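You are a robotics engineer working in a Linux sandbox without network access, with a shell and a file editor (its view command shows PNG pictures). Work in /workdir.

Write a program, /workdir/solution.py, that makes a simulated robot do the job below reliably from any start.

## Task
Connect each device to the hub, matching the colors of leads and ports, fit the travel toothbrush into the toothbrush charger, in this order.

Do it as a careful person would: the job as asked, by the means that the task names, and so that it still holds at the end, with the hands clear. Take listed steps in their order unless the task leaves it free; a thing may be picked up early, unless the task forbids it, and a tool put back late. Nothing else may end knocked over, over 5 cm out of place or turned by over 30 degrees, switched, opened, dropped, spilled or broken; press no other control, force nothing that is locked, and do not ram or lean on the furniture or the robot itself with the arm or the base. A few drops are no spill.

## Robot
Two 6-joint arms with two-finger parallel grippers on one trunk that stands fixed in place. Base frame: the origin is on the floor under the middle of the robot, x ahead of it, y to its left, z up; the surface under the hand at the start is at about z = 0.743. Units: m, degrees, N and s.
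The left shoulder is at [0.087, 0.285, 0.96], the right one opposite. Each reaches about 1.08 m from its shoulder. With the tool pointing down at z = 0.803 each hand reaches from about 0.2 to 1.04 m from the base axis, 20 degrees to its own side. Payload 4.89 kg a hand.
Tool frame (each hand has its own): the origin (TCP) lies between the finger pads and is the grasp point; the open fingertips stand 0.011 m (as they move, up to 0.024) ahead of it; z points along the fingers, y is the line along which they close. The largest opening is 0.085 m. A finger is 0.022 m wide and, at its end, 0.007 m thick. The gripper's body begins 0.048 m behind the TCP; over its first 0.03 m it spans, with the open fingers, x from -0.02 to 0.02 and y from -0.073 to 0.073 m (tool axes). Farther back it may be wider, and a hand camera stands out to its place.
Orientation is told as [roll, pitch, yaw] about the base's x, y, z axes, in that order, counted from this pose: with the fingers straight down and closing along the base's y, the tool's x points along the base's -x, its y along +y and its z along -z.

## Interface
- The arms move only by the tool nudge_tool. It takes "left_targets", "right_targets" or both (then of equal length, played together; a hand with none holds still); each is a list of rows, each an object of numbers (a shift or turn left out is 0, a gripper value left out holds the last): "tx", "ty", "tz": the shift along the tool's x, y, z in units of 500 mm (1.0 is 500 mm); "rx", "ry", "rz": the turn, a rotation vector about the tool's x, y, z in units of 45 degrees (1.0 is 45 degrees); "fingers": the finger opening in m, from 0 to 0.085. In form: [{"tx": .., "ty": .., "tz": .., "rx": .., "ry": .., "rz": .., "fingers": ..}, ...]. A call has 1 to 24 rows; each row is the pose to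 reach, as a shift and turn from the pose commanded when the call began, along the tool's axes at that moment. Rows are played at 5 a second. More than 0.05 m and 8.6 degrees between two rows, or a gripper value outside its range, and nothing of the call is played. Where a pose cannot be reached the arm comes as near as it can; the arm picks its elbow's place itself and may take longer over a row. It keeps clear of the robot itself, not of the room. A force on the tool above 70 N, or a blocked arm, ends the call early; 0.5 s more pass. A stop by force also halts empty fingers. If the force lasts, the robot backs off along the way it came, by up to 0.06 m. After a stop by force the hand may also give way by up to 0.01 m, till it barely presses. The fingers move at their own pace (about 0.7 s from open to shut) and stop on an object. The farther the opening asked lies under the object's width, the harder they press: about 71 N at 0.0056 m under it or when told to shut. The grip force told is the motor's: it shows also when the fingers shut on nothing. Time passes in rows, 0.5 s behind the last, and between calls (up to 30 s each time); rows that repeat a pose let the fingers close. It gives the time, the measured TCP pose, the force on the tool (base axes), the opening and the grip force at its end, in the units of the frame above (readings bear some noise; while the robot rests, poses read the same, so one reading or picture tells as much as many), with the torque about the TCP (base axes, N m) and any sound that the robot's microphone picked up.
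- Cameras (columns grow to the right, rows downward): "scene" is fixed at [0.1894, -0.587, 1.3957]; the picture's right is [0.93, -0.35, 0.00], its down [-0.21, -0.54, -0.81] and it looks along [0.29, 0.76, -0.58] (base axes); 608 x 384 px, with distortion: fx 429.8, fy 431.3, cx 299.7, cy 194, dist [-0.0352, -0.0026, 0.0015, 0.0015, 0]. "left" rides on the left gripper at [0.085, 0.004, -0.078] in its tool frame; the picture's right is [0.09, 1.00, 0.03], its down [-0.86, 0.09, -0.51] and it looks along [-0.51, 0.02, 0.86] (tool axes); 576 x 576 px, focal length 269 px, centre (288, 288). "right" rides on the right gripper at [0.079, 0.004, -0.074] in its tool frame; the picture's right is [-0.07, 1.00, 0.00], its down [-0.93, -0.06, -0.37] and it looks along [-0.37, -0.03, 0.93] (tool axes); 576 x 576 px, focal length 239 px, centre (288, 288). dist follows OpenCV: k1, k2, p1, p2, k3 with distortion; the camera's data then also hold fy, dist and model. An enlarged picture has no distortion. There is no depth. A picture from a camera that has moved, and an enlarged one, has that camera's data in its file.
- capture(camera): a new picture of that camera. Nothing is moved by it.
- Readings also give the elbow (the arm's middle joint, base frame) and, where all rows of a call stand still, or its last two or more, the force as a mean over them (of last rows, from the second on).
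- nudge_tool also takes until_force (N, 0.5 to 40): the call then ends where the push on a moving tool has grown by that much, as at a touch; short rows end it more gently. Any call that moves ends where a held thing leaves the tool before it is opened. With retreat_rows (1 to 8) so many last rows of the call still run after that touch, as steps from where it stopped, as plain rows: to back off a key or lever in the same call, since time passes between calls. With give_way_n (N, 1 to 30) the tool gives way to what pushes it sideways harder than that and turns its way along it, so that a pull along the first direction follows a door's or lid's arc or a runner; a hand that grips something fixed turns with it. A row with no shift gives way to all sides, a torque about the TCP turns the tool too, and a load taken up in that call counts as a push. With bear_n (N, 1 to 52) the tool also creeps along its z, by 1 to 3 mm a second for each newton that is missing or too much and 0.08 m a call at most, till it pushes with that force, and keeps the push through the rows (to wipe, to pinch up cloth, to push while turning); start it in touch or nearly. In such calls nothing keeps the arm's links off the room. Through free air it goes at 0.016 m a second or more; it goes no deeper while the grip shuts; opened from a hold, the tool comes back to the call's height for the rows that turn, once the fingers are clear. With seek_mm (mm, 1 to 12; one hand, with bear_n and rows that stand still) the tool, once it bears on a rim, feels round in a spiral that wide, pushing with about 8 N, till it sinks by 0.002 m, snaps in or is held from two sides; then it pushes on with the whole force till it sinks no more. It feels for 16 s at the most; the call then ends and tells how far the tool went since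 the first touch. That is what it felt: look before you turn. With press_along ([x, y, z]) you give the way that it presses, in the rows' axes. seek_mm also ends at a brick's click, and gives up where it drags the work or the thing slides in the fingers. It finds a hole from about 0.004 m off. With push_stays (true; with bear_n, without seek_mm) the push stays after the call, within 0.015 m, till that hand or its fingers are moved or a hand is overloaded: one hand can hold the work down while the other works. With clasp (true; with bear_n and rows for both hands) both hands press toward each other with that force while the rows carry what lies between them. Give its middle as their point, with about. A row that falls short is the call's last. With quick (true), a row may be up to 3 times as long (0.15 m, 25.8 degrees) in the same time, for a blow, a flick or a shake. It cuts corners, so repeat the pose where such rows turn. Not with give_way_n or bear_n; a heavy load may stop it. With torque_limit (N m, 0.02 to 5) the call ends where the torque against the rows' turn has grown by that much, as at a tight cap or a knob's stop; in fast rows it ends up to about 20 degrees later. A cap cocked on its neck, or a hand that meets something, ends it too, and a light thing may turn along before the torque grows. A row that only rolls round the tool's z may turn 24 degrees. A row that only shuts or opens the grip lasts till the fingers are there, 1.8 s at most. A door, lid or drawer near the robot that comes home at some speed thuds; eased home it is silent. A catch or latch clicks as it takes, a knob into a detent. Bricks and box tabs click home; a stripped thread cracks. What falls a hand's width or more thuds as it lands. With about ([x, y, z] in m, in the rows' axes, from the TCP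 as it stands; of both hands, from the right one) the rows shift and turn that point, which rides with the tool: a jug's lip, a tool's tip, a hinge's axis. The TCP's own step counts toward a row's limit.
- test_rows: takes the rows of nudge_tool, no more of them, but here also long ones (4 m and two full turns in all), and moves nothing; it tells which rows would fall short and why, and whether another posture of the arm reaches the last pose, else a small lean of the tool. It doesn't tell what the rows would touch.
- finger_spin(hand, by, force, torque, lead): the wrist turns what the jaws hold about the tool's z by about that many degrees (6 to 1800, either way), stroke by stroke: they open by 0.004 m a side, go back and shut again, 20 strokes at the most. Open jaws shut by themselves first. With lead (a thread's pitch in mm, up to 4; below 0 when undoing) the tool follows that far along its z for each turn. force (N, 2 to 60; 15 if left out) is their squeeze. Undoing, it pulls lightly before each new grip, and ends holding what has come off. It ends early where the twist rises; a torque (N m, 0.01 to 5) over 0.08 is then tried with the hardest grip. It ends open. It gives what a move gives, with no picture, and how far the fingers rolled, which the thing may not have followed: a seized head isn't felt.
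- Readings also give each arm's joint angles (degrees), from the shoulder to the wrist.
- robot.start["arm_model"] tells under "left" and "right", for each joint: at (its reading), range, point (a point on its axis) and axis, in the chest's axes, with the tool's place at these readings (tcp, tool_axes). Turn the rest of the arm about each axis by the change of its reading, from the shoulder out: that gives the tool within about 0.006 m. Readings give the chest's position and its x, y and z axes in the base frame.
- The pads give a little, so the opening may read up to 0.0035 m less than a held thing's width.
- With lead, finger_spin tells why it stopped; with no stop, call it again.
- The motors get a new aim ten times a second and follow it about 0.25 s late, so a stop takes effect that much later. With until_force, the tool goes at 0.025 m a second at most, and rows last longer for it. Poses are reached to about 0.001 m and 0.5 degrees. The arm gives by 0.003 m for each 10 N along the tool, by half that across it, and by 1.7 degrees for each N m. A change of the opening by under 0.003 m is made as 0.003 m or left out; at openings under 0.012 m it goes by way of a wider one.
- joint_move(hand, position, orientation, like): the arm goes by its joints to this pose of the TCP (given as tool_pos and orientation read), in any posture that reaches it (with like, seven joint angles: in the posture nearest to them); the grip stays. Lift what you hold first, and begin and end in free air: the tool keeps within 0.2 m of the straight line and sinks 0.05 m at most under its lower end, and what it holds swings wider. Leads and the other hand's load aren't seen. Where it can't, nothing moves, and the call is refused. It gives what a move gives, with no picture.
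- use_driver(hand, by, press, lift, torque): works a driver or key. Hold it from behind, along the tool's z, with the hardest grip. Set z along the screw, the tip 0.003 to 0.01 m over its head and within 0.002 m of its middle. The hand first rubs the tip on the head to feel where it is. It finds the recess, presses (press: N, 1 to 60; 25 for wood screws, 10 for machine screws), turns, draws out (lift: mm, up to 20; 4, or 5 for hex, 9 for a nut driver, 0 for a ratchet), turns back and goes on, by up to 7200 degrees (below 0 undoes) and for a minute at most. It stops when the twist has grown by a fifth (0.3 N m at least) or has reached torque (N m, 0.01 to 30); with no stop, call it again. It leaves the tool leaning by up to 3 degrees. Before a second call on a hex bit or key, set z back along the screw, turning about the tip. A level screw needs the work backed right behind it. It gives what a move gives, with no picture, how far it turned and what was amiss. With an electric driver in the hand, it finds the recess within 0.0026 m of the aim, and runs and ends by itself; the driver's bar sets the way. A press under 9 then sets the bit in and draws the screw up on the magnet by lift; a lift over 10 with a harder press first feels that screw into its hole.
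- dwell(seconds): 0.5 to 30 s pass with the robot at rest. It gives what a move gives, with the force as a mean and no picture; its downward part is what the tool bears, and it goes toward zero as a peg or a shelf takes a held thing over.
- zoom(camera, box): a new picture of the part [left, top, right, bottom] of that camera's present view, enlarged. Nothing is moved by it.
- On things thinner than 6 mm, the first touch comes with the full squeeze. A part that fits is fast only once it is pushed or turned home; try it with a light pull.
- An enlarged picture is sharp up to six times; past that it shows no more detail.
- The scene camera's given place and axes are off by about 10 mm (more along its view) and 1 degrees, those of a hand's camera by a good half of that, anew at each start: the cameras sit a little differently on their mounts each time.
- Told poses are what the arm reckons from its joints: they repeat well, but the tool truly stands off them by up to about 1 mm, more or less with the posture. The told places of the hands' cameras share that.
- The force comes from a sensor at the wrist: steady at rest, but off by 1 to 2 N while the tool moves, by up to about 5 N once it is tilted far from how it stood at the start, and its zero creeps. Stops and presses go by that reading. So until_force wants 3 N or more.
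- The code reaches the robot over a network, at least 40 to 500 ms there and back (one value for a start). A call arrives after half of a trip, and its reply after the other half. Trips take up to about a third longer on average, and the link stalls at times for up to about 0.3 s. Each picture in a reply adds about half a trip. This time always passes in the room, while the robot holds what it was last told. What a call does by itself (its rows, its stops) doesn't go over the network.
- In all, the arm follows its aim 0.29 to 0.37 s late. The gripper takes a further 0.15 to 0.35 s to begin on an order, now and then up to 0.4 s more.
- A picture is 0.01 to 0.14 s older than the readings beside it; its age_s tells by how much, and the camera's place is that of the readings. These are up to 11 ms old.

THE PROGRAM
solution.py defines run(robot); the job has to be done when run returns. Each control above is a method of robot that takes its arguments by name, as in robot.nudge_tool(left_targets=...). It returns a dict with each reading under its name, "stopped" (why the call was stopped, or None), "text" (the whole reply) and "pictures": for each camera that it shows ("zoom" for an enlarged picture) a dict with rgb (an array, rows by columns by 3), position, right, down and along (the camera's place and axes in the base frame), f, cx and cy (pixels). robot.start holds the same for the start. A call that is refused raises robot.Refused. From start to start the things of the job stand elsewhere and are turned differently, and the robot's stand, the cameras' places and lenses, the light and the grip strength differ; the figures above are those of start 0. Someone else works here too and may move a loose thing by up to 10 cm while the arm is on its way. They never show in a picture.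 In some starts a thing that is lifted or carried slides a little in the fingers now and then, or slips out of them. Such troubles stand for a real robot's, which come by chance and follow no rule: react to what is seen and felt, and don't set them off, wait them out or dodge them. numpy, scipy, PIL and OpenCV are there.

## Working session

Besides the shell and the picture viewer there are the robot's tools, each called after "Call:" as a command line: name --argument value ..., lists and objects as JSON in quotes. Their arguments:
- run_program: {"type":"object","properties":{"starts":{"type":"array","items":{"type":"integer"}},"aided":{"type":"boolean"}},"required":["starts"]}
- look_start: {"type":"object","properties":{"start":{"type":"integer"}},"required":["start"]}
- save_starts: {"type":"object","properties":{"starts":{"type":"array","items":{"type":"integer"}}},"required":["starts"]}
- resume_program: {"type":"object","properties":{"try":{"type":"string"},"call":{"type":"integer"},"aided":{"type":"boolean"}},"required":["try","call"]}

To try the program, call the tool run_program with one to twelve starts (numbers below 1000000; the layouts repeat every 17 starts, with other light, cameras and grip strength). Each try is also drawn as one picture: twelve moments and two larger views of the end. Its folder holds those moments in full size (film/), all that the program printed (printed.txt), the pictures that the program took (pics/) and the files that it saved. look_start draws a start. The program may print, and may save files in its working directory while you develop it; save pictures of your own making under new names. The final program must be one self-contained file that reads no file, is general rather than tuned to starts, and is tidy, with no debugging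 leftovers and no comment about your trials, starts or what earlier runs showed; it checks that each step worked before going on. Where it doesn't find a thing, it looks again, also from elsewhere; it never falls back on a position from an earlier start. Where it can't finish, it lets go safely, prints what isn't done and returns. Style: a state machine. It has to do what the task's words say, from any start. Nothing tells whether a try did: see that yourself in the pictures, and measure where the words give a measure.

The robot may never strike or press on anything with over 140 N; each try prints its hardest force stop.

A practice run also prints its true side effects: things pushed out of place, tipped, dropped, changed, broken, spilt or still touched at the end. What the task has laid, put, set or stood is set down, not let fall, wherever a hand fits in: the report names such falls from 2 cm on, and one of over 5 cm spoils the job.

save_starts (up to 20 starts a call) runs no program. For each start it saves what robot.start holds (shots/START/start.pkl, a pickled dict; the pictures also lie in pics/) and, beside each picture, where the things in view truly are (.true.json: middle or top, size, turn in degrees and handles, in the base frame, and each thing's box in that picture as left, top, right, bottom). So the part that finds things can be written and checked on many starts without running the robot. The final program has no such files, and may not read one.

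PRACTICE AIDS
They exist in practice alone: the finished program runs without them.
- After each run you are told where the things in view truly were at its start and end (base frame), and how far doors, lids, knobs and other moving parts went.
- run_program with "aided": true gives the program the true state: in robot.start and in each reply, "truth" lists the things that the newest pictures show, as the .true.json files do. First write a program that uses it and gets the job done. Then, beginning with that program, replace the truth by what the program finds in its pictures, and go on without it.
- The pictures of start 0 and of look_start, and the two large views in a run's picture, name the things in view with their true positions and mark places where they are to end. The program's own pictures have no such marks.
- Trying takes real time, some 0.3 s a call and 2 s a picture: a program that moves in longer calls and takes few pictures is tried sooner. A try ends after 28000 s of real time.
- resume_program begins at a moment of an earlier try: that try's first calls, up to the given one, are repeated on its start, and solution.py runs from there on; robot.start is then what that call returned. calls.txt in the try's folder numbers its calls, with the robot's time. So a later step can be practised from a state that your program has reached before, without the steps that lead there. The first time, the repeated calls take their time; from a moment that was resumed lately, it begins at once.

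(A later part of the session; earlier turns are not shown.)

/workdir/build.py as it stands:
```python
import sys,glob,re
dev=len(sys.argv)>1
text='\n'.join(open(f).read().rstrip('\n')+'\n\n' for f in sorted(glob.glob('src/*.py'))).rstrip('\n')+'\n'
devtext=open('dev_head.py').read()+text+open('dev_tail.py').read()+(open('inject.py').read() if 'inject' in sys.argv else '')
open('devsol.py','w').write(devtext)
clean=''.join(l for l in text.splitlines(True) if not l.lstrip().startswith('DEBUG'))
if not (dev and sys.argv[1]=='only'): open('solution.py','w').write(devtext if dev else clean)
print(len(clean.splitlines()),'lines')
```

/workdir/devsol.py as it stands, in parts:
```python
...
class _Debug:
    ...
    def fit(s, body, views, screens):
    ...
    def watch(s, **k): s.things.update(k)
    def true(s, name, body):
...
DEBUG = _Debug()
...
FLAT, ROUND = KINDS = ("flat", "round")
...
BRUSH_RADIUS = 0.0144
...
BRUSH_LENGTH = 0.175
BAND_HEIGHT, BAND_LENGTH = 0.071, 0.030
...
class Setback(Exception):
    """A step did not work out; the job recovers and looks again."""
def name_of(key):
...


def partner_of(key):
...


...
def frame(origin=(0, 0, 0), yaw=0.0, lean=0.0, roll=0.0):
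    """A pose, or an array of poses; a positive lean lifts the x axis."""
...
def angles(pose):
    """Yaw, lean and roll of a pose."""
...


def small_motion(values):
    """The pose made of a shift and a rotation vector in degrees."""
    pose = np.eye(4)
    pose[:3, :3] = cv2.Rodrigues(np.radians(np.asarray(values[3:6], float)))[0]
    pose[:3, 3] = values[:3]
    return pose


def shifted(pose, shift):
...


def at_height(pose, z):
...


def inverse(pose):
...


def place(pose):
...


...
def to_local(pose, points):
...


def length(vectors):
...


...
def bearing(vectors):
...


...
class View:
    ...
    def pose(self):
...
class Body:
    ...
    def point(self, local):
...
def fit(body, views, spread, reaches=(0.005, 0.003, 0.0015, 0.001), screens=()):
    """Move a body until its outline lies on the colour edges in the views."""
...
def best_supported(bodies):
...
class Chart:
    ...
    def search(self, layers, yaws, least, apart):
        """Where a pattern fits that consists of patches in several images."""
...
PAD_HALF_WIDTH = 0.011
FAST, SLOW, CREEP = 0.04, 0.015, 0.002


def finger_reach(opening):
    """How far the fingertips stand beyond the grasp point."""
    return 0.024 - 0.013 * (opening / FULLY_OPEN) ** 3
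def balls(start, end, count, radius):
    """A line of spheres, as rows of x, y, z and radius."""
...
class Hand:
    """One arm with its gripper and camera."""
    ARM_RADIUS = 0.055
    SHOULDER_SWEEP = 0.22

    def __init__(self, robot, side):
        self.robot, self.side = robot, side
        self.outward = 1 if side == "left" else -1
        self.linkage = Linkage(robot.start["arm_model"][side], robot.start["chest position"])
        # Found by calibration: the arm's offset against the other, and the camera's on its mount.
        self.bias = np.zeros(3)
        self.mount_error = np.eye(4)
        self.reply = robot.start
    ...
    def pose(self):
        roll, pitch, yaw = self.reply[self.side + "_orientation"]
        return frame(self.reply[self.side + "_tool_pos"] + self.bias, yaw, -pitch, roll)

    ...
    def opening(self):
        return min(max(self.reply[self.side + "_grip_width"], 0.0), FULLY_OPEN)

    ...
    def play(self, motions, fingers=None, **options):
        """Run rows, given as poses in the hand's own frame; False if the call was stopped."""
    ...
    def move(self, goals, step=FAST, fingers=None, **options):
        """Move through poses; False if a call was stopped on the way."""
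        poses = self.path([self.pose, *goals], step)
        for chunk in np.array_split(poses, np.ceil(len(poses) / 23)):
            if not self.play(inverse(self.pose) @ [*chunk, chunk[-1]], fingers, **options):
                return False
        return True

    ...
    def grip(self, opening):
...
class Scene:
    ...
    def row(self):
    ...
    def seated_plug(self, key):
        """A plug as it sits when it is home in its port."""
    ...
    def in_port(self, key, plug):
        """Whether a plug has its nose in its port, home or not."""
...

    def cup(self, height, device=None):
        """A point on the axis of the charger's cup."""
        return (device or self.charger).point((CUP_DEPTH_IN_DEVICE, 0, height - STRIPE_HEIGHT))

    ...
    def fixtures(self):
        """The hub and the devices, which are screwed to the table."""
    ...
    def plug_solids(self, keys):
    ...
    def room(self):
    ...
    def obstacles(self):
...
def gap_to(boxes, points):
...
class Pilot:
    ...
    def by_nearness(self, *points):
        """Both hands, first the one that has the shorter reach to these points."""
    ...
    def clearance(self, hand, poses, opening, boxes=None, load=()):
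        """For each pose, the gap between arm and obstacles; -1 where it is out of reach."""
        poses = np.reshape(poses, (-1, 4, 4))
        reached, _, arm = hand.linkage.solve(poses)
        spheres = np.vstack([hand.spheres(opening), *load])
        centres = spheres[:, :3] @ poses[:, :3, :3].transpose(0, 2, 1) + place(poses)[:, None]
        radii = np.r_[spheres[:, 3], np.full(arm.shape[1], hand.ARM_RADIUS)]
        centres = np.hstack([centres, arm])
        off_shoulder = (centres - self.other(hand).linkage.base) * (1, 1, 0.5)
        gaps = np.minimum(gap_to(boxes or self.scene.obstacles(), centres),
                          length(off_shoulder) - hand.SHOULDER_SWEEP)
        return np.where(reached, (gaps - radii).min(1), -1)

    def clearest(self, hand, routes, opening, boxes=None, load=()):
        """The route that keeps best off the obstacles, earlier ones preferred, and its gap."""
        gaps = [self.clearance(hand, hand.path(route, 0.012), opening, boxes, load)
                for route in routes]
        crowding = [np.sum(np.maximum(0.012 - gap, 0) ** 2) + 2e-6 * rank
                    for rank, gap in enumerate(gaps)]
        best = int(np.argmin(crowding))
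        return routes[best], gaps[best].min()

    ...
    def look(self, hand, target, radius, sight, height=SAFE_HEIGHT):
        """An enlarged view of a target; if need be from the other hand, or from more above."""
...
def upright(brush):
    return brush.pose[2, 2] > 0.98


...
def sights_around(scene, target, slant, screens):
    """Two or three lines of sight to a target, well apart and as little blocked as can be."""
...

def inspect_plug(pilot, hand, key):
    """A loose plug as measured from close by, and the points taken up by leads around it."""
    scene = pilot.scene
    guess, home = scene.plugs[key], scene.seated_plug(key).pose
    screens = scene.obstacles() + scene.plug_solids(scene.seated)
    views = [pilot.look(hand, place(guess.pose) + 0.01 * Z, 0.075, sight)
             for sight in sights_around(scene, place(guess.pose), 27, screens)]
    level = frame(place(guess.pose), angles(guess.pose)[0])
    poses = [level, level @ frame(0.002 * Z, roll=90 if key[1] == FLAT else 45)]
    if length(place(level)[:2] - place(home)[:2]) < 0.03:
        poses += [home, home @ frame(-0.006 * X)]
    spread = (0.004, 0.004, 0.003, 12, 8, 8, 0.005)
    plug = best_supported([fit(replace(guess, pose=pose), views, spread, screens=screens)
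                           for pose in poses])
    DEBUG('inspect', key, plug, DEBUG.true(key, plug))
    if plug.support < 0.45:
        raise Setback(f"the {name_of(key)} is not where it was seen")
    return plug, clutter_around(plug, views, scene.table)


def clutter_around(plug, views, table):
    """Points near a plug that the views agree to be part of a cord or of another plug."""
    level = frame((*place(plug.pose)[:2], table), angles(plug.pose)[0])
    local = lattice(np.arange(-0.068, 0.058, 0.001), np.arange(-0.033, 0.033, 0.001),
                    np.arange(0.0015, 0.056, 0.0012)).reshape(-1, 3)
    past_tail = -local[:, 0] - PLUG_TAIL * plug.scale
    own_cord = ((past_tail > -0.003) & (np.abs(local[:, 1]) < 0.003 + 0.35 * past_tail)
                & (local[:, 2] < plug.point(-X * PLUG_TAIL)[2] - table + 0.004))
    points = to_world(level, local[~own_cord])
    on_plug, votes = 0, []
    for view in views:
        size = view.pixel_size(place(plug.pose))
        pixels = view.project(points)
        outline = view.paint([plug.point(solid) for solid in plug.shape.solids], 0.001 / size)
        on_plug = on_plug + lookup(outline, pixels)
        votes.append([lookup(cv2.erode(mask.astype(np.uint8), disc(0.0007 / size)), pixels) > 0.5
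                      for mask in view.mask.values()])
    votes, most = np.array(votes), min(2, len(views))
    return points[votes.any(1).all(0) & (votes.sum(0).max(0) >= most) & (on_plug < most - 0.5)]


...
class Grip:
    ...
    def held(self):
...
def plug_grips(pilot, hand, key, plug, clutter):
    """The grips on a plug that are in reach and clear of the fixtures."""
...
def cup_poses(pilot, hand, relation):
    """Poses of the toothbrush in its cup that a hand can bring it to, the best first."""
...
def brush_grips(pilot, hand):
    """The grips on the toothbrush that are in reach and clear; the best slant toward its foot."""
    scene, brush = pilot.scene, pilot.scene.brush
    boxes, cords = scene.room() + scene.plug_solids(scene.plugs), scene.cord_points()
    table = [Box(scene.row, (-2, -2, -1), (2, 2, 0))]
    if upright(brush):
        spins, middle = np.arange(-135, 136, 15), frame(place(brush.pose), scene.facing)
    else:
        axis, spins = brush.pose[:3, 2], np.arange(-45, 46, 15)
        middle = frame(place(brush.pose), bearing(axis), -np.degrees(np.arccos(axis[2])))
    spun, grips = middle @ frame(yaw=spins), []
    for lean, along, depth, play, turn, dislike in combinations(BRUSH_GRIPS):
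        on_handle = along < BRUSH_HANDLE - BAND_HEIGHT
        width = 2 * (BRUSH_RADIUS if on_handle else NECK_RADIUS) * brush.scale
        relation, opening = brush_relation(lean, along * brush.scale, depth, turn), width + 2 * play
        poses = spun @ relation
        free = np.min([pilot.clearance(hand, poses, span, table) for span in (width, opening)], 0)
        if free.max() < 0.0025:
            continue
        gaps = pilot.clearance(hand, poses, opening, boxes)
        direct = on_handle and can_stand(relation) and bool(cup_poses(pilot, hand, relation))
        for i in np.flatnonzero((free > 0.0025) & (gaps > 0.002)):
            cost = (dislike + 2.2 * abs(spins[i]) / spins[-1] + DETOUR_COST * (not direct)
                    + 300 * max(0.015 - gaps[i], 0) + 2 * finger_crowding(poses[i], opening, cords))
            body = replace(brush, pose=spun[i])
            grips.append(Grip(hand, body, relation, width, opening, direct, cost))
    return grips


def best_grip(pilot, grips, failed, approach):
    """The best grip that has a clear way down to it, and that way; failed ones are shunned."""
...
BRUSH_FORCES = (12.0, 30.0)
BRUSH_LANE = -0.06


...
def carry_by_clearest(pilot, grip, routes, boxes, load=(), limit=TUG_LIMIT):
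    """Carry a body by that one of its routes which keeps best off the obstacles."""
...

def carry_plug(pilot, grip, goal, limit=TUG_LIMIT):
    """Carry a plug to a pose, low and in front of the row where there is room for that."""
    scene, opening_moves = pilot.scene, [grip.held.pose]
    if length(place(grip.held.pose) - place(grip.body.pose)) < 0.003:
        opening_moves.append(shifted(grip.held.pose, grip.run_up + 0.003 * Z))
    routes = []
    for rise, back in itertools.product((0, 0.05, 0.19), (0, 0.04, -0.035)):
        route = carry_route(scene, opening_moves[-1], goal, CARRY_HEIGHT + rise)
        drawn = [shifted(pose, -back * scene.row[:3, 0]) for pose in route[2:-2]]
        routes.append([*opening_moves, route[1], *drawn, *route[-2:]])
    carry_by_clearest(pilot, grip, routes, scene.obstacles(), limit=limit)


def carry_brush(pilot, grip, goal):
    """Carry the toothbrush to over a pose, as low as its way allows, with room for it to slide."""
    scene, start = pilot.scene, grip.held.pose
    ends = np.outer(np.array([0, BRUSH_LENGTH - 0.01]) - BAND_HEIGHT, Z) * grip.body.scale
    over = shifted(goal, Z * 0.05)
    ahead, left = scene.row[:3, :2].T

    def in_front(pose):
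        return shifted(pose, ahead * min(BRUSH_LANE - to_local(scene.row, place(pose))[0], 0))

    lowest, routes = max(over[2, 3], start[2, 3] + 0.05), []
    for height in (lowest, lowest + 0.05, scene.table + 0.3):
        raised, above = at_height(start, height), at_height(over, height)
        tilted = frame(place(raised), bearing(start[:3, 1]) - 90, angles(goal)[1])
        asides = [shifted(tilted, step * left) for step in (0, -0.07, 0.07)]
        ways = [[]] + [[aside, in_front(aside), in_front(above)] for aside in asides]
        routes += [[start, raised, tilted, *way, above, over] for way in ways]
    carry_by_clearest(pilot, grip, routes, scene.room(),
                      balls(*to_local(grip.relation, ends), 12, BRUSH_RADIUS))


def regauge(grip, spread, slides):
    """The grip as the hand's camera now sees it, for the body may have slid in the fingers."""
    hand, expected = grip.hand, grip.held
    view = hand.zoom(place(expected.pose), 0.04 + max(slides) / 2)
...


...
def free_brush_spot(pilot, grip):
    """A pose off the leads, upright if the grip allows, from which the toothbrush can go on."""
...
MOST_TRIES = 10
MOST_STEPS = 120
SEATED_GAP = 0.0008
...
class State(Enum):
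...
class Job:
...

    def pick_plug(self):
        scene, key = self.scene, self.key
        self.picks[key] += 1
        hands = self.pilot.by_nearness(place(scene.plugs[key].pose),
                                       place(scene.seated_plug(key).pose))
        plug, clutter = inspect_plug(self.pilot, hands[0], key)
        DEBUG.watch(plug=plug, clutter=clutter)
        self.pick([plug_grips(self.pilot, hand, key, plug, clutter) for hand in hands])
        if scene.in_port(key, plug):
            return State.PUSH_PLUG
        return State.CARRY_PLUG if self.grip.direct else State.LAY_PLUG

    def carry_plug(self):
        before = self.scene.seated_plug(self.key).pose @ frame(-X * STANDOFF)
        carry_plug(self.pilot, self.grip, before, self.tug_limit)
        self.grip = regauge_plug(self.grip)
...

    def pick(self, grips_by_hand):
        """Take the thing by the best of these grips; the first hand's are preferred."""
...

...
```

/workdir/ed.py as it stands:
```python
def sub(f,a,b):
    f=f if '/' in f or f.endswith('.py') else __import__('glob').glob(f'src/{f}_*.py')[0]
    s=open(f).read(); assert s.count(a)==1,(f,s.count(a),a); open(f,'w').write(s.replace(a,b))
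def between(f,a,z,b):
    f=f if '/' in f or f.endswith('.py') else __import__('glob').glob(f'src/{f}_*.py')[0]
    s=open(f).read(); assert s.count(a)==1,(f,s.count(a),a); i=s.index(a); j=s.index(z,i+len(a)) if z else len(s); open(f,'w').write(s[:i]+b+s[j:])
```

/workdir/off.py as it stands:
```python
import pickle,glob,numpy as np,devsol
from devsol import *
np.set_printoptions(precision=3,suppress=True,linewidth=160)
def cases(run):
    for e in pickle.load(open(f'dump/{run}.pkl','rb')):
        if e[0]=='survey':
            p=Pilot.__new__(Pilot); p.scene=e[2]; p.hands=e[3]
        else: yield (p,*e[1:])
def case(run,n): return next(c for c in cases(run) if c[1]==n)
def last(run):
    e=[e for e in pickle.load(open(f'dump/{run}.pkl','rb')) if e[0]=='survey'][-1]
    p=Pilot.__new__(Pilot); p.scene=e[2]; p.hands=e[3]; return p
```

View /workdir/v/t.png

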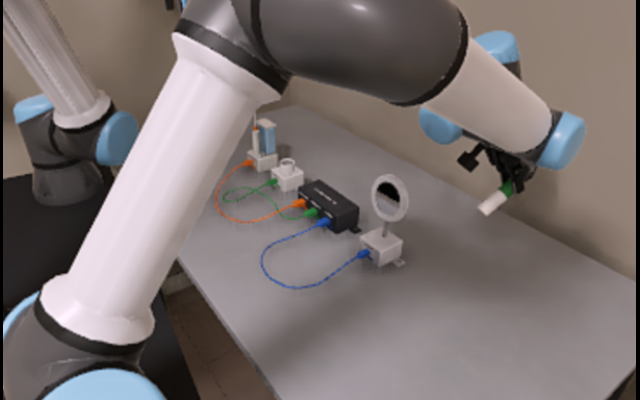

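```bash
cd /workdir && cat > e.py <<'E'
from ed import *
sub('3','''    SHOULDER_SWEEP = 0.22
''','''    ARM_OVER_TABLE = 0.08
    SHOULDER_SWEEP = 0.22
''')
sub('4','''        return np.where(reached, (gaps - radii).min(1), -1)''','''        over_table = arm[..., 2] - self.scene.table - hand.ARM_OVER_TABLE
        return np.where(reached, np.hstack([gaps - radii, over_table]).min(1), -1)''')
between('3','''        for chunk in np.array_split(poses''','''            if not self.play(inverse''','''        shares = np.full(len(poses), 1 / ROWS_PER_CALL)
        if "until_force" in options:
            turns = Rotation.from_matrix((inverse(poses[:-1]) @ poses[1:])[:, :3, :3]).magnitude()
            shares[1:] = np.maximum(shares[1:], np.degrees(turns) / GUARDED_TURN_PER_CALL)
        calls = np.floor((np.cumsum(shares) - shares / 2) / shares.sum() * np.ceil(shares.sum()))
        for chunk in np.split(poses, 1 + np.flatnonzero(np.diff(calls))):
''')
sub('3','''FAST, SLOW, CREEP = 0.04, 0.015, 0.002
''','''FAST, SLOW, CREEP = 0.04, 0.015, 0.002
ROWS_PER_CALL = 22
# The force reading drifts as the hand turns, so a call that watches it turns only so far.
GUARDED_TURN_PER_CALL = 45
''')
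between('8','def carry_brush','def regauge(','''def brush_routes(scene, start, end):
    """Ways for the toothbrush between two poses, the low and the plain ones first."""
    ahead, left = scene.row[:3, :2].T
    yaws = [bearing(pose[:3, 1]) - 90 for pose in (start, end)]
    leans = [-tilt_of(pose) for pose in (start, end)]
    lowest = max(end[2, 3], start[2, 3] + BRUSH_LIFT)

    def in_front(pose):
        return shifted(pose, ahead * min(BRUSH_LANE - to_local(scene.row, place(pose))[0], 0))

    for height in (lowest, lowest + 0.05, scene.table + 0.3):
        raised, above = at_height(start, height), at_height(end, height)
        tilted = frame(place(raised), yaws[0], leans[1])
        asides = [shifted(tilted, step * left) for step in (0, -0.07, 0.07)]
        ways = [[]] + [[aside, in_front(aside), in_front(above)] for aside in asides]
        for spot in np.linspace(place(raised), place(above), 3):
            ways += [[frame(spot + depth * ahead, yaw, lean)] for depth, yaw, lean
                     in itertools.product((0, 0.1), yaws, np.unique(np.round(leans, -1)))]
        yield from ([start, raised, *way, above, end] for way in ways)


def carry_brush(pilot, grip, goal):
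    """Carry the toothbrush to over a pose, with room under its foot for it to slide."""
    routes = brush_routes(pilot.scene, grip.held.pose, shifted(goal, Z * BRUSH_LIFT))
    ends = np.outer(np.array([0, BRUSH_LENGTH - 0.01]) - BAND_HEIGHT, Z) * grip.body.scale
    load = balls(*to_local(grip.relation, ends), 12, BRUSH_RADIUS)
    carry_by_clearest(pilot, grip, routes, pilot.scene.room(), load)


''')
sub('8','-np.degrees(np.arccos(axis[2])))','-tilt_of(brush.pose))')
sub('8','BRUSH_LANE = -0.06\n','BRUSH_LIFT = 0.05\nBRUSH_LANE = -0.06\n')
sub('1','''def small_motion''','''def tilt_of(pose):
    """The angle between a pose's z and the vertical."""
    return np.degrees(np.arccos(np.clip(pose[2, 2], -1, 1)))


def small_motion''')
sub('6','return brush.pose[2, 2] > 0.98','return tilt_of(brush.pose) < 11')
sub('4','+ 2e-6 * rank','+ 4e-5 * rank / len(routes)')
between('6','def inspect_plug','def clutter_around','''def inspect_plug(pilot, hand, key):
    """A loose plug as measured from close by, and the points taken up by leads around it.

    Seen from so near, it may turn out to be the plug at the lead's other end.
    """
    scene, guess = pilot.scene, pilot.scene.plugs[key].pose
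    screens = scene.obstacles() + scene.plug_solids(scene.seated)
    views = [pilot.look(hand, place(guess) + 0.01 * Z, 0.075, sight)
             for sight in sights_around(scene, place(guess), 27, screens)]
    fits = []
    for home in [scene.seated_plug(end) for end in scene.loose if end[0] == key[0]]:
        rolled = frame(0.002 * Z, roll=90 if home.shape.kind == FLAT else 45)
        levels = frame(place(guess), angles(guess)[0] + np.array([0, 180]))
        poses = [*levels, *levels @ rolled]
        if length(place(guess)[:2] - place(home.pose)[:2]) < 0.03:
            poses += [home.pose, home.pose @ frame(-0.006 * X)]
        fits += [fit(replace(home, pose=pose), views, (0.004, 0.004, 0.003, 12, 8, 8, 0.005),
                     screens=screens) for pose in poses]
    plug = best_supported(fits)
    DEBUG('inspect', key, plug.shape.kind[0], plug, DEBUG.true((key[0], plug.shape.kind), plug))
    if plug.support < 0.45:
        raise Setback(f"the {name_of(key)} is not where it was seen")
    return plug, clutter_around(plug, views, scene.table)


''')
between('9','''    def pick_plug''','''    def carry_plug''','''    def pick_plug(self):
        scene = self.scene
        self.picks[self.key] += 1
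        plug, clutter = inspect_plug(self.pilot, self.hands_for(self.key)[0], self.key)
        if plug.shape.kind != self.key[1]:
            scene.swap_ends(self.key)
            self.key = partner_of(self.key)
        DEBUG.watch(plug=plug, clutter=clutter)
        self.pick([plug_grips(self.pilot, hand, self.key, plug, clutter)
                   for hand in self.hands_for(self.key)])
        if scene.in_port(self.key, plug):
            return State.PUSH_PLUG
        return State.CARRY_PLUG if self.grip.direct else State.LAY_PLUG

''')
sub('9','''    def pick(self, grips_by_hand):''','''    def hands_for(self, key):
        plugs = self.scene.plugs[key], self.scene.seated_plug(key)
        return self.pilot.by_nearness(*(place(plug.pose) for plug in plugs))

    def pick(self, grips_by_hand):''')
sub('4','''    def cup(self''','''    def swap_ends(self, key):
        """Put right that a plug was taken for the one at the other end of its lead."""
        swap = {key: partner_of(key), partner_of(key): key}
        self.plugs = {swap.get(end, end): plug for end, plug in self.plugs.items()}

    def cup(self''')
sub('9','MOST_STEPS = 120','MOST_STEPS = 200')
E
python3 e.py && python3 build.py only && cat > t7.py <<'E'
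from off import *
import time,sys,os
devsol.DEBUG.out=open(os.devnull,'w')
devsol.carry=lambda *a,**k:None
def sethand(h,P,w):
    y,l,r=angles(P); h.reply={h.side+'_orientation':[r,-l,y],h.side+'_tool_pos':place(P)-h.bias,h.side+'_grip_width':w}
def tryit(p):
    s=p.scene; out=''
    for hop in range(3):
        G=[replace(g,cost=g.cost+2*r) for r,h in enumerate(p.by_nearness(place(s.brush.pose))) for g in brush_grips(p,h)]
        try: g,_=best_grip(p,G,[],0.07)
        except Setback: return out+'NOGRIP'
        sethand(g.hand,g.pose,g.width); out+=g.hand.side[0]
        if g.direct:
            try: carry_brush(p,g,cup_poses(p,g.hand,g.relation)[0]); return out+'+'
            except Setback: out+='x'
        try:
            spot=free_brush_spot(p,g); carry_brush(p,g,spot); out+='P' if spot[2,2]>.9 else 'L'; s.brush=replace(s.brush,pose=spot)
        except Setback as e: return out+' FAIL '+str(e)[9:24]
    return out
for run in sys.argv[1:]:
    p=last(run); s=p.scene; rng=np.random.default_rng(int(run.split('start')[1])); n=0; t=time.time(); R=[]
    while n<10:
        P=s.row@frame((rng.uniform(-0.25,0.3),rng.uniform(-0.45,0.4),BRUSH_RADIUS*s.brush.scale),rng.uniform(-180,180),-90)
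        b=replace(s.brush,pose=P); z=np.linspace(0.014,0.17,14)
        g=gap_to(s.fixtures()+s.plug_solids(s.plugs),b.point(np.outer(z-BAND_HEIGHT,Z)))-np.where(z<0.1,0.0125,0.004)
        if 0<g.min():
            n+=1; s.brush=b; r=tryit(p); R.append(r if r.endswith('+') else f"{r} {place(P)[:2].round(2)} {bearing(P[:3,2]):.0f}")
    print(run,R,int(time.time()-t),flush=True)
E
python3 t7.py 016_start31 016_start25 015_start23 & python3 t7.py 016_start18 016_start29 016_start10; wait
```

```text
2108 lines
016_start18 ['l+', 'r+', 'l+', 'l+', 'r+', 'rxPr+', 'r+', 'r+', 'r+', 'r+'] 84
016_start31 ['rx FAIL no clear way to [ 0.84 -0.27] 68', 'l+', 'r+', 'r+', 'lLl+', 'l+', 'l+', 'l+', 'l+', 'l+'] 88
016_start29 ['l+', 'l+', 'l+', 'l+', 'l+', 'l+', 'l+', 'l+', 'l+', 'r+'] 62
016_start25 ['r+', 'r+', 'lx FAIL no free spot fo [0.95 0.12] -141', 'l+', 'l+', 'r+', 'l+', 'r+', 'l+', 'r+'] 67
016_start10 ['r+', 'r+', 'l+', 'r+', 'l+', 'r+', 'r+', 'rLr+', 'r+', 'lLl+'] 57
015_start23 ['l+', 'r+', 'r+', 'r+', 'l+', 'l+', 'l+', 'r+', 'l+', 'l+'] 50
```

```bash
cd /workdir && f(){ echo "--- $1"; ./lg 016_start$1 0 999 'miss|brush|survey|== |hover|carry route' | grep -m1 -B$3 -A$4 "$2" | cut -c1-150; }; f 18 "did not go home" 8 14; f 29 "did not go home" 8 0; f 31 "sit right" 12 10; f 28 "CARRY_PLUG the thing was held" 3 8; f 23 "come out" 1 10
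```

```text
--- 18
[183] INJECT drop (orange flat)
[185] !! SETBACK CARRY_PLUG injected drop
[207] inspect (blue round) <[502.3,41.8,739.4] [85.3,0.1,1.0] sc 0.992 sup 0.86> ERR [-0.7,-0.2,-0.6] 0
[207] grip right [-10.1,0.0,21.5] [0.0,24.9,0.0] open 0.02489 run 0 direct True cost 0 gap 0.008036
[215] regauge [-1.1,-0.4,-0.2] [0.2,2.6,-0.1] 0.6215
[217]    >> stopped in row 9 (right hand): force
[218]    pushed [-9.85,0.04,0.37] [-24.3,-2.4,2.9]
[219]    pushed [-9.83,0.17,-0.18] [-1.6,0.4,-0.7]
[220] !! SETBACK PUSH_PLUG the blue round plug did not go home
[224]    >> stopped in row 15 (right hand): force
[239] inspect (blue round) <[481.4,81.9,739.9] [20.1,-1.6,-0.8] sc 0.995 sup 0.87> ERR [-0.6,-0.1,-0.1] 0 tilt 88
[239] grip left [-10.7,0.0,21.1] [-0.0,26.6,-0.0] open 0.02493 run 0 direct True cost 2 gap 0.06121
[248] regauge [0.6,0.2,-0.3] [0.1,1.2,-0.1] 0.5027
[250]    >> stopped in row 11 (left hand): force
[251]    pushed [-7.75,-0.03,0.2] [-22.4,2.7,3.9]
[252]    pushed [-4.58,0.25,0.98] [-28.5,5.7,5.6]
[253]    >> heard: snap
[253]    pushed [0.1189,0.5915,1.128] [-38.6,6.9,7.7]
[254]    pushed [0.0421,0.5573,1.1923] [-52.6,9.9,9.7]
[255]    pushed [-0.0853,0.4329,0.5333] [-1.8,2.2,2.5]
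[260] port (blue round) [-0.3,0.2,0.1] [0.1,-0.4,-0.2] 0.9429 home ERR [-0.3,0.1,-0.5] 0
[275] inspect (orange round) <[440.6,-352.0,739.0] [7.7,-0.8,-0.7] sc 1.004 sup 0.86> ERR [-0.4,-0.0,-1.0] -0
[275] grip left [-6.5,0.0,21.1] [0.0,15.8,0.0] open 0.02505 run 0 direct False cost 7 gap 0.0118
--- 29
[279] regauge [-1.2,-0.9,0.3] [0.0,-0.7,-0.1] 0.4648
[281]    >> stopped in row 7 (right hand): force
[282]    pushed [-7.66,0.64,1.26] [-21.6,-7.4,6.4]
[283]    pushed [-7.49,0.67,1.34] [-26.7,-6.7,7.8]
[284]    pushed [-7.43,0.91,1.34] [-39.9,-12.3,10.3]
[285]    pushed [-7.26,1.33,1.54] [-52.7,-14.3,10.6]
[286]    pushed [-7.15,1.41,1.54] [-52.7,-14.2,10.2]
[287]    pushed [-8.04,0.94,0.12] [-3.0,-0.2,2.4]
[288] !! SETBACK PUSH_PLUG the orange flat plug did not go home
--- 31
[259] !! SETBACK CARRY_PLUG injected drop
[279] inspect (orange flat) <[471.4,88.2,749.4] [50.5,-5.3,0.1] sc 0.980 sup 0.88> ERR [0.4,0.2,-0.6] -0 tilt 84
[279] grip left [-12.1,0.0,20.5] [-0.0,30.3,0.0] open 0.02866 run 0 direct True cost 2.114 gap 0.0629
[287] regauge [-0.6,0.5,0.5] [-0.3,1.2,-0.1] 0.6538
[289]    >> stopped in row 9 (left hand): force
[290]    pushed [-8.6,0.2,-0.02] [-21.1,-1.2,2.5]
[291]    pushed [-8.15,0.14,-0.09] [-27.8,-2.5,2.8]
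[292]    pushed [0.4599,0.2348,-0.4685] [-31.9,-0.8,2.3]
[293]    pushed [4.12,0.09,0.3] [-52.7,-3.5,7.2]
[294]    pushed [4.12,0.09,0.2] [-52.7,-3.5,7.1]
[295]    pushed [4.21,0.04,-0.02] [-1.0,0.7,-0.2]
[299] port (orange flat) [-3.7,0.6,-0.0] [3.6,0.1,-1.0] 0.4151 home ERR [11.5,1.3,16.0] -12 tilt 79
[299] !! SETBACK PUSH_PLUG the orange flat plug does not sit right in its port
[317] inspect (blue round) <[396.8,5.5,748.3] [0.3,-0.6,2.3] sc 0.932 sup 0.82> ERR [-0.2,0.5,0.3] 0
[317] grip right [-10.4,-0.0,21.7] [0.0,25.6,-0.0] open 0.02412 run 0.036 direct True cost 7.396 gap 0.04094
[326] regauge [0.8,0.6,-0.4] [-0.1,0.8,-0.0] 0.819
[328]    >> heard: snap
[329]    pushed [1.0518,0.582,0.2212] [-22.3,-0.5,2.8]
[330]    pushed [1.185,0.5055,-0.1014] [0.5,1.9,-0.8]
[334] port (blue round) [0.5,-0.1,0.0] [0.4,0.0,-0.2] 0.9473 home ERR [-0.6,-0.1,0.4] 0
[346] inspect (orange round) <[478.6,-206.1,748.1] [-50.5,-0.2,0.7] sc 0.945 sup 0.94> ERR [-0.4,-0.1,0.1] 1
[346] grip left [-10.2,-0.0,21.7] [-0.0,25.2,0.0] open 0.02428 run 0 direct True cost 0 gap 0.08284
[355] regauge [0.5,0.7,-0.1] [-0.0,0.4,-0.1] 0.8729
--- 28
[240] inspect (blue flat) <[523.9,108.7,743.0] [44.8,6.6,-14.7] sc 1.008 sup 0.65> ERR [0.9,-1.3,2.0] -3
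[240] grip right [-7.3,0.0,25.4] [-0.0,18.4,-0.0] open 0.02913 run -0.01788 direct True cost 17.8 gap 0.0698
[247]    >> stopped in row 2 (right hand): force
[248] !! SETBACK CARRY_PLUG the thing was held up on its way
[250]    >> stopped in row 2 (right hand): force
[251] !! SETBACK LAY_PLUG the thing was held up on its way
[253]    >> stopped in row 3 (right hand): force
[272] inspect (blue flat) <[526.4,104.2,740.5] [39.9,-0.3,-1.1] sc 1.022 sup 0.92> ERR [0.4,0.2,-0.5] -0
[272] grip right [-13.3,0.0,24.2] [-0.0,25.3,-0.0] open 0.02938 run -0.034 direct True cost 22.52 gap 0.08497
[281] regauge [1.0,0.0,-0.8] [-0.1,2.9,0.1] 0.7885
[283]    >> stopped in row 10 (right hand): force
[284]    pushed [-1.3373,0.4349,0.4004] [-15.2,2.1,4.4]
--- 23
[371] port (blue round) [-0.8,-0.0,-0.1] [-1.8,1.1,0.3] 0.9341 home ERR [0.8,-0.4,0.9] 2 tilt 94
[371] !! SETBACK CHECK_PORTS the blue round plug has come out of its port
[377]    ends 360.7 -95.57
[388] inspect (blue round) <[605.3,-179.2,770.7] [4.4,4.1,0.7] sc 0.924 sup 0.95> ERR [0.3,-0.2,-0.3] 0 tilt 94
[388] grip right [-11.6,0.0,22.6] [-0.0,20.9,0.0] open 0.02401 run 0 direct True cost 0.5 gap 0.01132
[395]    >> stopped in row 4 (right hand): force
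[396]    pushed [0.0905,-0.1977,0.0578] [-21.2,-3.1,5.1]
[397]    pushed [0.1205,-0.1932,0.0175] [-27.5,-4.5,5.2]
[398]    pushed [0.2101,-0.0946,0.0577] [-39.1,-7.1,9.1]
[399]    pushed [0.3965,-0.0279,0.1012] [-51.1,-8.2,9.3]
[400]    pushed [0.4554,-0.0829,-0.018] [-51.5,-7.9,9.3]
[401]    pushed [0.4297,-0.0202,-0.5785] [-1.1,-0.1,-0.2]
```

```bash
cd /workdir && for r in 29 31; do echo "-- $r"; grep -E "inspect \(orange flat|INJECT|port \(orange flat" runs/016_start$r/log.txt | head -8 | cut -c1-170; done; python3 - <<'E'
import json
for r in (29,31):
    last=None
    for i,l in enumerate(open(f'runs/016_start{r}/rec.txt')):
        for t in json.loads(l)[2].get('truth') or []:
            if t['name']=='orange flat plug':
                v=(t['yaw'],t['tilt'])
                if last is None: print({k:v for k,v in t.items() if k!='box'})
                if v!=last: print(r,i,t['centre'],v,end=' | ')
                last=v
E
./lg 016_start31 370 400 'miss|brush|survey|== |hover|carry route' | cut -c1-150; python3 pics.py 016_start29 3 420 265-279; cp v/t.png v/a.png; python3 pics.py 016_start31 3 420 274-299; cp v/t.png v/b.png
```

```text
-- 29
[183 460s] INJECT drop (blue round)
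[244 654s] inspect (orange flat) <[575.3, 63.7, 756.0] ylr [-62.4, -0.3, -12.5] sc 0.978 sup 0.89> ERR [0.3, -1.3, 0.0] 180 tilt 90
[270 726s] inspect (orange flat) <[575.3, 64.3, 756.4] ylr [-63.6, -0.2, -12.7] sc 0.976 sup 0.90> ERR [0.3, -0.7, 0.4] -180 tilt 90
[312 867s] INJECT drop (blue round)
[335 924s] inspect (orange flat) <[570.6, 183.1, 754.2] ylr [-17.8, 0.2, 0.9] sc 0.977 sup 0.90> ERR [0.6, -0.9, -0.8] -180 tilt 90
[353 988s] port (orange flat) [0.1, 0.1, -0.0] ylr [-0.3, 0.4, -0.0] 0.8903 home ERR [0.1, -0.6, -0.6] -180 tilt 90
[421 1175s] port (orange flat) [0.1, -0.0, -0.0] ylr [-0.2, 0.5, -0.0] 0.8655 home ERR [0.1, -0.6, -0.6] -180 tilt 90
[435 1229s] INJECT drop toothbrush
-- 31
[221 587s] inspect (orange flat) <[447.5, -87.0, 748.0] ylr [55.9, -0.2, -0.1] sc 0.981 sup 0.92> ERR [0.5, 0.0, -0.0] -0 tilt 90
[227 620s] INJECT drop (orange flat)
[250 676s] inspect (orange flat) <[472.5, 86.8, 749.5] ylr [48.6, -5.5, -0.4] sc 0.980 sup 0.89> ERR [0.5, 0.8, -0.5] -0 tilt 84
[257 706s] INJECT drop (orange flat)
[279 760s] inspect (orange flat) <[471.4, 88.2, 749.4] ylr [50.5, -5.3, 0.1] sc 0.980 sup 0.88> ERR [0.4, 0.2, -0.6] -0 tilt 84
[299 827s] port (orange flat) [-3.7, 0.6, -0.0] ylr [3.6, 0.1, -1.0] 0.4151 home ERR [11.5, 1.3, 16.0] -12 tilt 79
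[375 1066s] inspect (orange flat) <[530.2, 156.0, 748.4] ylr [-38.0, 0.2, 0.8] sc 0.988 sup 0.84> ERR [0.2, 0.0, 0.4] 180 tilt 90
[391 1130s] port (orange flat) [0.3, -0.1, -0.0] ylr [0.0, 0.4, 0.1] 0.8452 home ERR [0.5, 0.3, 0.0] -180 tilt 91
{'name': 'orange flat plug', 'centre': [0.641, 0.021, 0.755], 'size': [0.017, 0.013, 0.046], 'yaw': -48.0, 'tilt': 90, 'foot_top_z': [0.748, 0.761]}
29 0 [0.641, 0.021, 0.755] (-48.0, 90) | 29 217 [0.643, 0.017, 0.755] (-51.0, 90) | 29 219 [0.642, 0.027, 0.755] (95.0, 90) | 29 220 [0.578, 0.063, 0.756] (30.0, 90) | 29 223 [0.576, 0.064, 0.756] (29.0, 90) | 29 225 [0.575, 0.064, 0.756] (28.0, 90) | 29 249 [0.575, 0.065, 0.756] (26.0, 90) | 29 277 [0.573, 0.151, 0.799] (65.0, 90) | 29 278 [0.617, 0.217, 0.773] (93.0, 90) | 29 280 [0.617, 0.217, 0.772] (92.0, 91) | 29 282 [0.625, 0.219, 0.774] (92.0, 90) | 29 284 [0.626, 0.219, 0.774] (92.0, 89) | 29 286 [0.626, 0.22, 0.774] (91.0, 89) | 29 287 [0.625, 0.219, 0.773] (92.0, 92) | 29 290 [0.569, 0.185, 0.766] (91.0, 92) | 29 292 [0.57, 0.184, 0.755] (72.0, 90) | 29 342 [0.618, 0.218, 0.773] (94.0, 92) | 29 344 [0.618, 0.218, 0.773] (94.0, 90) | 29 345 [0.625, 0.218, 0.774] (94.0, 89) | 29 348 [0.632, 0.219, 0.774] (94.0, 88) | 29 349 [0.633, 0.219, 0.774] (94.0, 90) | {'name': 'orange flat plug', 'centre': [0.447, -0.087, 0.748], 'size': [0.017, 0.013, 0.046], 'yaw': -34.0, 'tilt': 90, 'foot_top_z': [0.742, 0.755]}
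31 0 [0.447, -0.087, 0.748] (-34.0, 90) | 31 227 [0.469, 0.081, 0.792] (-71.0, 93) | 31 228 [0.472, 0.086, 0.75] (-41.0, 84) | 31 256 [0.472, 0.087, 0.749] (-41.0, 85) | 31 257 [0.472, 0.087, 0.78] (-41.0, 88) | 31 258 [0.471, 0.088, 0.75] (-39.0, 84) | 31 284 [0.471, 0.088, 0.749] (-40.0, 85) | 31 285 [0.475, 0.119, 0.793] (-67.0, 92) | 31 286 [0.522, 0.142, 0.767] (-84.0, 92) | 31 288 [0.523, 0.14, 0.764] (-83.0, 90) | 31 289 [0.529, 0.142, 0.763] (-84.0, 89) | 31 292 [0.529, 0.142, 0.765] (-84.0, 86) | 31 293 [0.529, 0.142, 0.767] (-84.0, 81) | 31 294 [0.529, 0.142, 0.766] (-84.0, 82) | 31 295 [0.529, 0.142, 0.766] (-84.0, 84) | 31 296 [0.526, 0.142, 0.751] (-72.0, 79) | 31 324 [0.527, 0.142, 0.751] (-65.0, 76) | 31 325 [0.526, 0.143, 0.751] (-66.0, 76) | 31 352 [0.527, 0.142, 0.751] (-75.0, 79) | 31 353 [0.521, 0.142, 0.75] (-127.0, 84) | 31 354 [0.53, 0.156, 0.748] (52.0, 90) | 31 381 [0.476, 0.145, 0.843] (69.0, 92) | 31 382 [0.523, 0.142, 0.767] (96.0, 92) | 31 384 [0.523, 0.142, 0.767] (96.0, 91) | 31 385 [0.537, 0.143, 0.767] (96.0, 90) | 31 387 [0.537, 0.143, 0.767] (96.0, 91) | [375] inspect (orange flat) <[530.2,156.0,748.4] [-38.0,0.2,0.8] sc 0.988 sup 0.84> ERR [0.2,0.0,0.4] 180
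[375] grip left [-9.2,0.0,21.1] [-0.0,14.8,0.0] open 0.02279 run 0 direct True cost 2.5 gap 0.005647
[383] regauge [-0.2,0.4,-0.0] [-0.3,1.2,-0.0] 0.6865
[385]    >> heard: snap
[385]    >> stopped in row 16 (left hand): force
[386]    pushed [-0.2293,0.0966,0.5832] [-21.0,0.3,3.8]
[387]    pushed [-0.2293,0.1031,0.3937] [-0.7,0.4,-0.7]
[391] port (orange flat) [0.3,-0.1,-0.0] [0.0,0.4,0.1] 0.8452 home ERR [0.5,0.3,0.0] -180 tilt 91
[398] port (orange round) [0.2,-0.1,0.1] [0.5,-0.1,-0.2] 0.9373 home ERR [-0.3,0.0,0.3] -1
[400] port (green round) [0.3,-0.1,0.1] [0.3,-0.2,-0.3] 0.9476 home ERR [-0.0,-0.3,-0.1] 0
```

View /workdir/v/a.png

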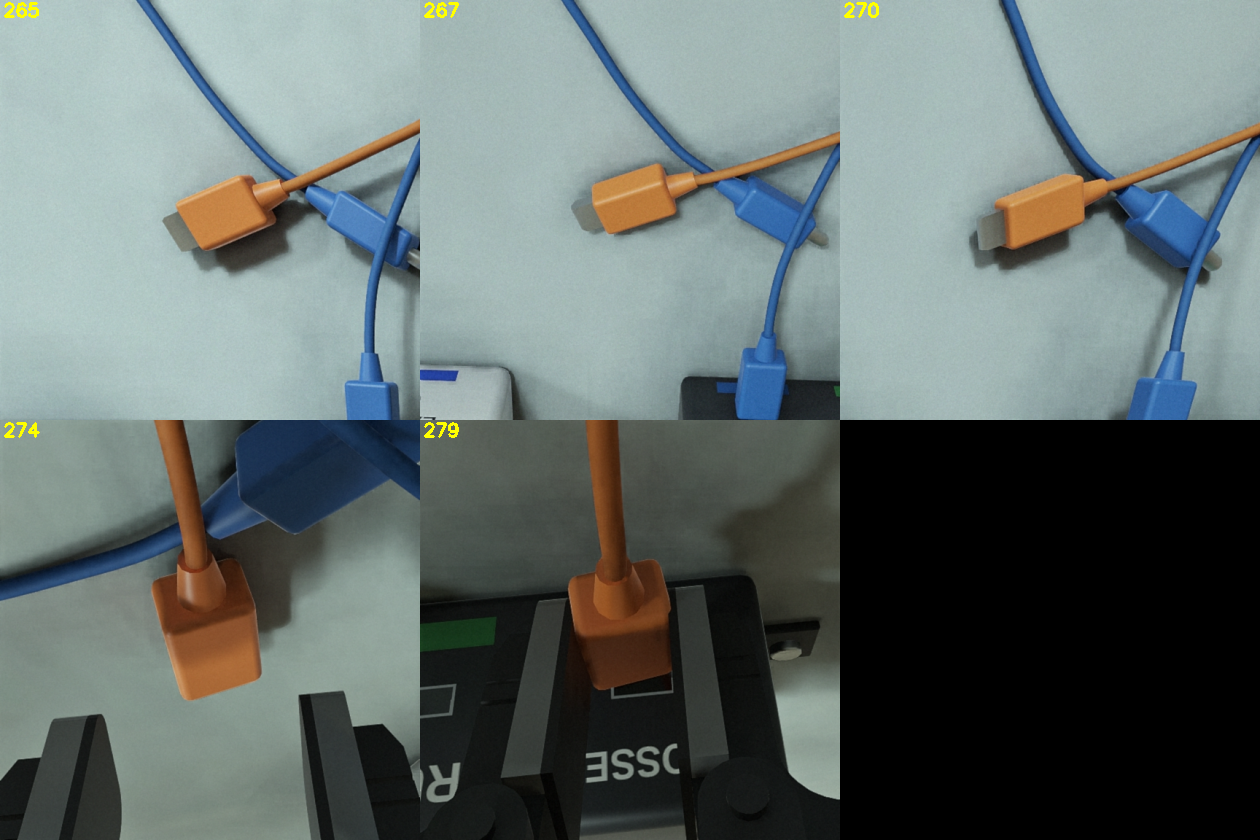

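View /workdir/v/b.png

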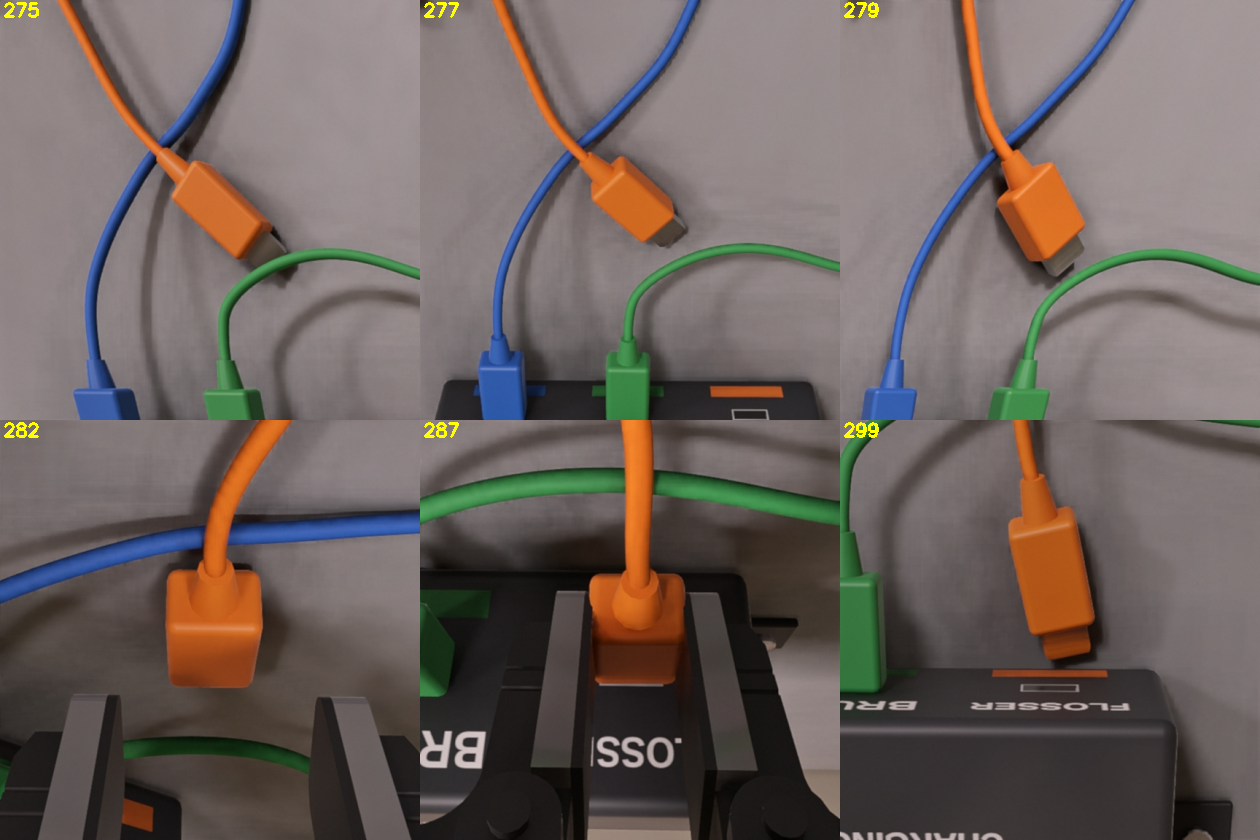

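```bash
cd /workdir && cat > tr.py <<'E'
# tr.py RUN NAME a b : truth of a thing in the hand's frame
import json,sys
from off import *
run,name,a,b=sys.argv[1],sys.argv[2],int(sys.argv[3]),int(sys.argv[4])
for i,l in enumerate(open(f'runs/{run}/rec.txt')):
    if a<=i<=b:
        r=json.loads(l)[2]; side=min(('left','right'),key=lambda s:r[s+'_grip_width'])
        ro,pi,ya=r[side+'_orientation']; P=frame(r[side+'_tool_pos'],ya,-pi,ro)
        for t in r.get('truth') or []:
            if t['name']==name: print(i,t['centre'],t['yaw'],t['tilt'],'in hand',(1e3*to_local(P,t['centre'])).round(1),r[side+'_grip_width'])
E
python3 tr.py 016_start31 'orange flat plug' 284 290; python3 tr.py 016_start18 'blue round plug' 212 219;  python3 tr.py 016_start18 'blue round plug' 245 255; cat > t10.py <<'E'
import glob,re,collections
C=collections.Counter()
for f in sorted(glob.glob('runs/01[4-9]*/log.txt')):
    seq=[];out=[]
    for l in open(f):
        if '== ' in l:
            if seq and (len([s for s in seq if s!='S'])>3 or 'S' not in seq): out.append(' '.join(seq))
            C[bool(seq)]+=1
            seq=[]; on='PUSH_PLUG' in l
        elif on and 'pushed' in l: seq.append('%.0f'%float(re.search(r'pushed \[([^,]*)',l)[1]))
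        elif on and 'snap' in l: seq.append('S')
    if out: print(f[5:-8],' | '.join(out))
print(C)
E
python3 t10.py
```

```text
284 [0.471, 0.088, 0.749] -40.0 85 in hand [ -0.1   0.8 -24.3] 0.0165
285 [0.475, 0.119, 0.793] -67.0 92 in hand [  0.   -0.2 -24.5] 0.0168
286 [0.522, 0.142, 0.767] -84.0 92 in hand [ -0.5   0.3 -23.9] 0.0168
212 [0.503, 0.042, 0.74] -4.0 90 in hand [  1.    1.4 -23.2] 0.0133
213 [0.482, -0.058, 0.786] -44.0 89 in hand [  0.1   1.3 -22.9] 0.0133
214 [0.528, -0.174, 0.758] -88.0 93 in hand [  0.1   0.5 -23.5] 0.0133
245 [0.482, 0.082, 0.74] -70.0 89 in hand [  1.2  -0.8 -23.7] 0.0133
246 [0.481, -0.054, 0.784] -80.0 91 in hand [  0.8   0.4 -23.7] 0.0133
247 [0.527, -0.175, 0.759] -89.0 90 in hand [  1.6  -0.5 -24. ] 0.0133
014_start0 0 0 0 0
014_start16 -0 -0 -0 -0
014_start7 0 0 1 1 | 0 0 0 -1 | -0 -0 1 0
015_start10 -2 S 1 1 1 | -6 S -1 -1 -1 | -3 S -0 -0 -0
015_start21 -7 -7 S 0 0 0 | -4 -4 S 1 1 1 | -7 -7 S 0 0 0 | -5 S 1 1 1 | -5 S 0 1 1 | -8 -8 -8 -3 S -1 -0
015_start23 -2 S -1 -1 -1 | -5 -5 S -0 -0 -0 | -3 -3 S 2 2 2 | -5 S -1 -1 -1 | -6 S -2 -1 -1 | -4 S 0 0 0
016_start10 -7 -2 S 1 2 2 | -4 S 0 0 1 | -2 S -0 -0 -0
016_start18 -8 -8 -8 -8 -7 S 0 | -10 -10 | -8 -5 S 0 0 -0 | -7 -7 S -0 -0 -1 | -3 S 1 1 1
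016_start23 -2 S -0 -1 -0 | -3 -3 S 2 2 2 | -5 S -0 -0 -0 | -5 S -0 -0 -0 | -3 S 0 0 0 | 0 0 0 0 0 0
016_start25 -6 S -1 -0 -0 | -4 S -1 -1 -1 | -3 S 0 3 3 | -4 S -1 0 1 | -9 -8 S -1 -1 -1
016_start28 -5 -5 S 0 0 0 | -5 -4 S 1 1 1 | -2 S 1 1 1 | -1 S 0 0 0 | -8 -7 -7 S 0 0 0 | -8 -8 S -0 -0 -0
016_start29 -3 S 1 1 1 | -8 S -1 -0 -0 | -8 -7 -7 -7 -7 -8 | -6 S -0 -0 -0
016_start31 -9 -8 0 4 4 4
016_start32 -4 S 0 0 0 | -4 S 1 1 1 | -5 S 0 0 0 | -3 S 1 1 1
Counter({False: 1917, True: 187})Traceback (most recent call last):
  File "/workdir/tr.py", line 7, in <module>
    r=json.loads(l)[2]; side=min(('left','right'),key=lambda s:r[s+'_grip_width'])
                             ~~~^^^^^^^^^^^^^^^^^^^^^^^^^^^^^^^^^^^^^^^^^^^^^^^^^^
  File "/workdir/tr.py", line 7, in <lambda>
    r=json.loads(l)[2]; side=min(('left','right'),key=lambda s:r[s+'_grip_width'])
                                                               ~^^^^^^^^^^^^^^^^^
KeyError: 'left_grip_width'
Traceback (most recent call last):
  File "/workdir/tr.py", line 7, in <module>
    r=json.loads(l)[2]; side=min(('left','right'),key=lambda s:r[s+'_grip_width'])
                             ~~~^^^^^^^^^^^^^^^^^^^^^^^^^^^^^^^^^^^^^^^^^^^^^^^^^^
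  File "/workdir/tr.py", line 7, in <lambda>
    r=json.loads(l)[2]; side=min(('left','right'),key=lambda s:r[s+'_grip_width'])
                                                               ~^^^^^^^^^^^^^^^^^
KeyError: 'left_grip_width'
Traceback (most recent call last):
  File "/workdir/tr.py", line 7, in <module>
    r=json.loads(l)[2]; side=min(('left','right'),key=lambda s:r[s+'_grip_width'])
                             ~~~^^^^^^^^^^^^^^^^^^^^^^^^^^^^^^^^^^^^^^^^^^^^^^^^^^
  File "/workdir/tr.py", line 7, in <lambda>
    r=json.loads(l)[2]; side=min(('left','right'),key=lambda s:r[s+'_grip_width'])
                                                               ~^^^^^^^^^^^^^^^^^
KeyError: 'left_grip_width'
```

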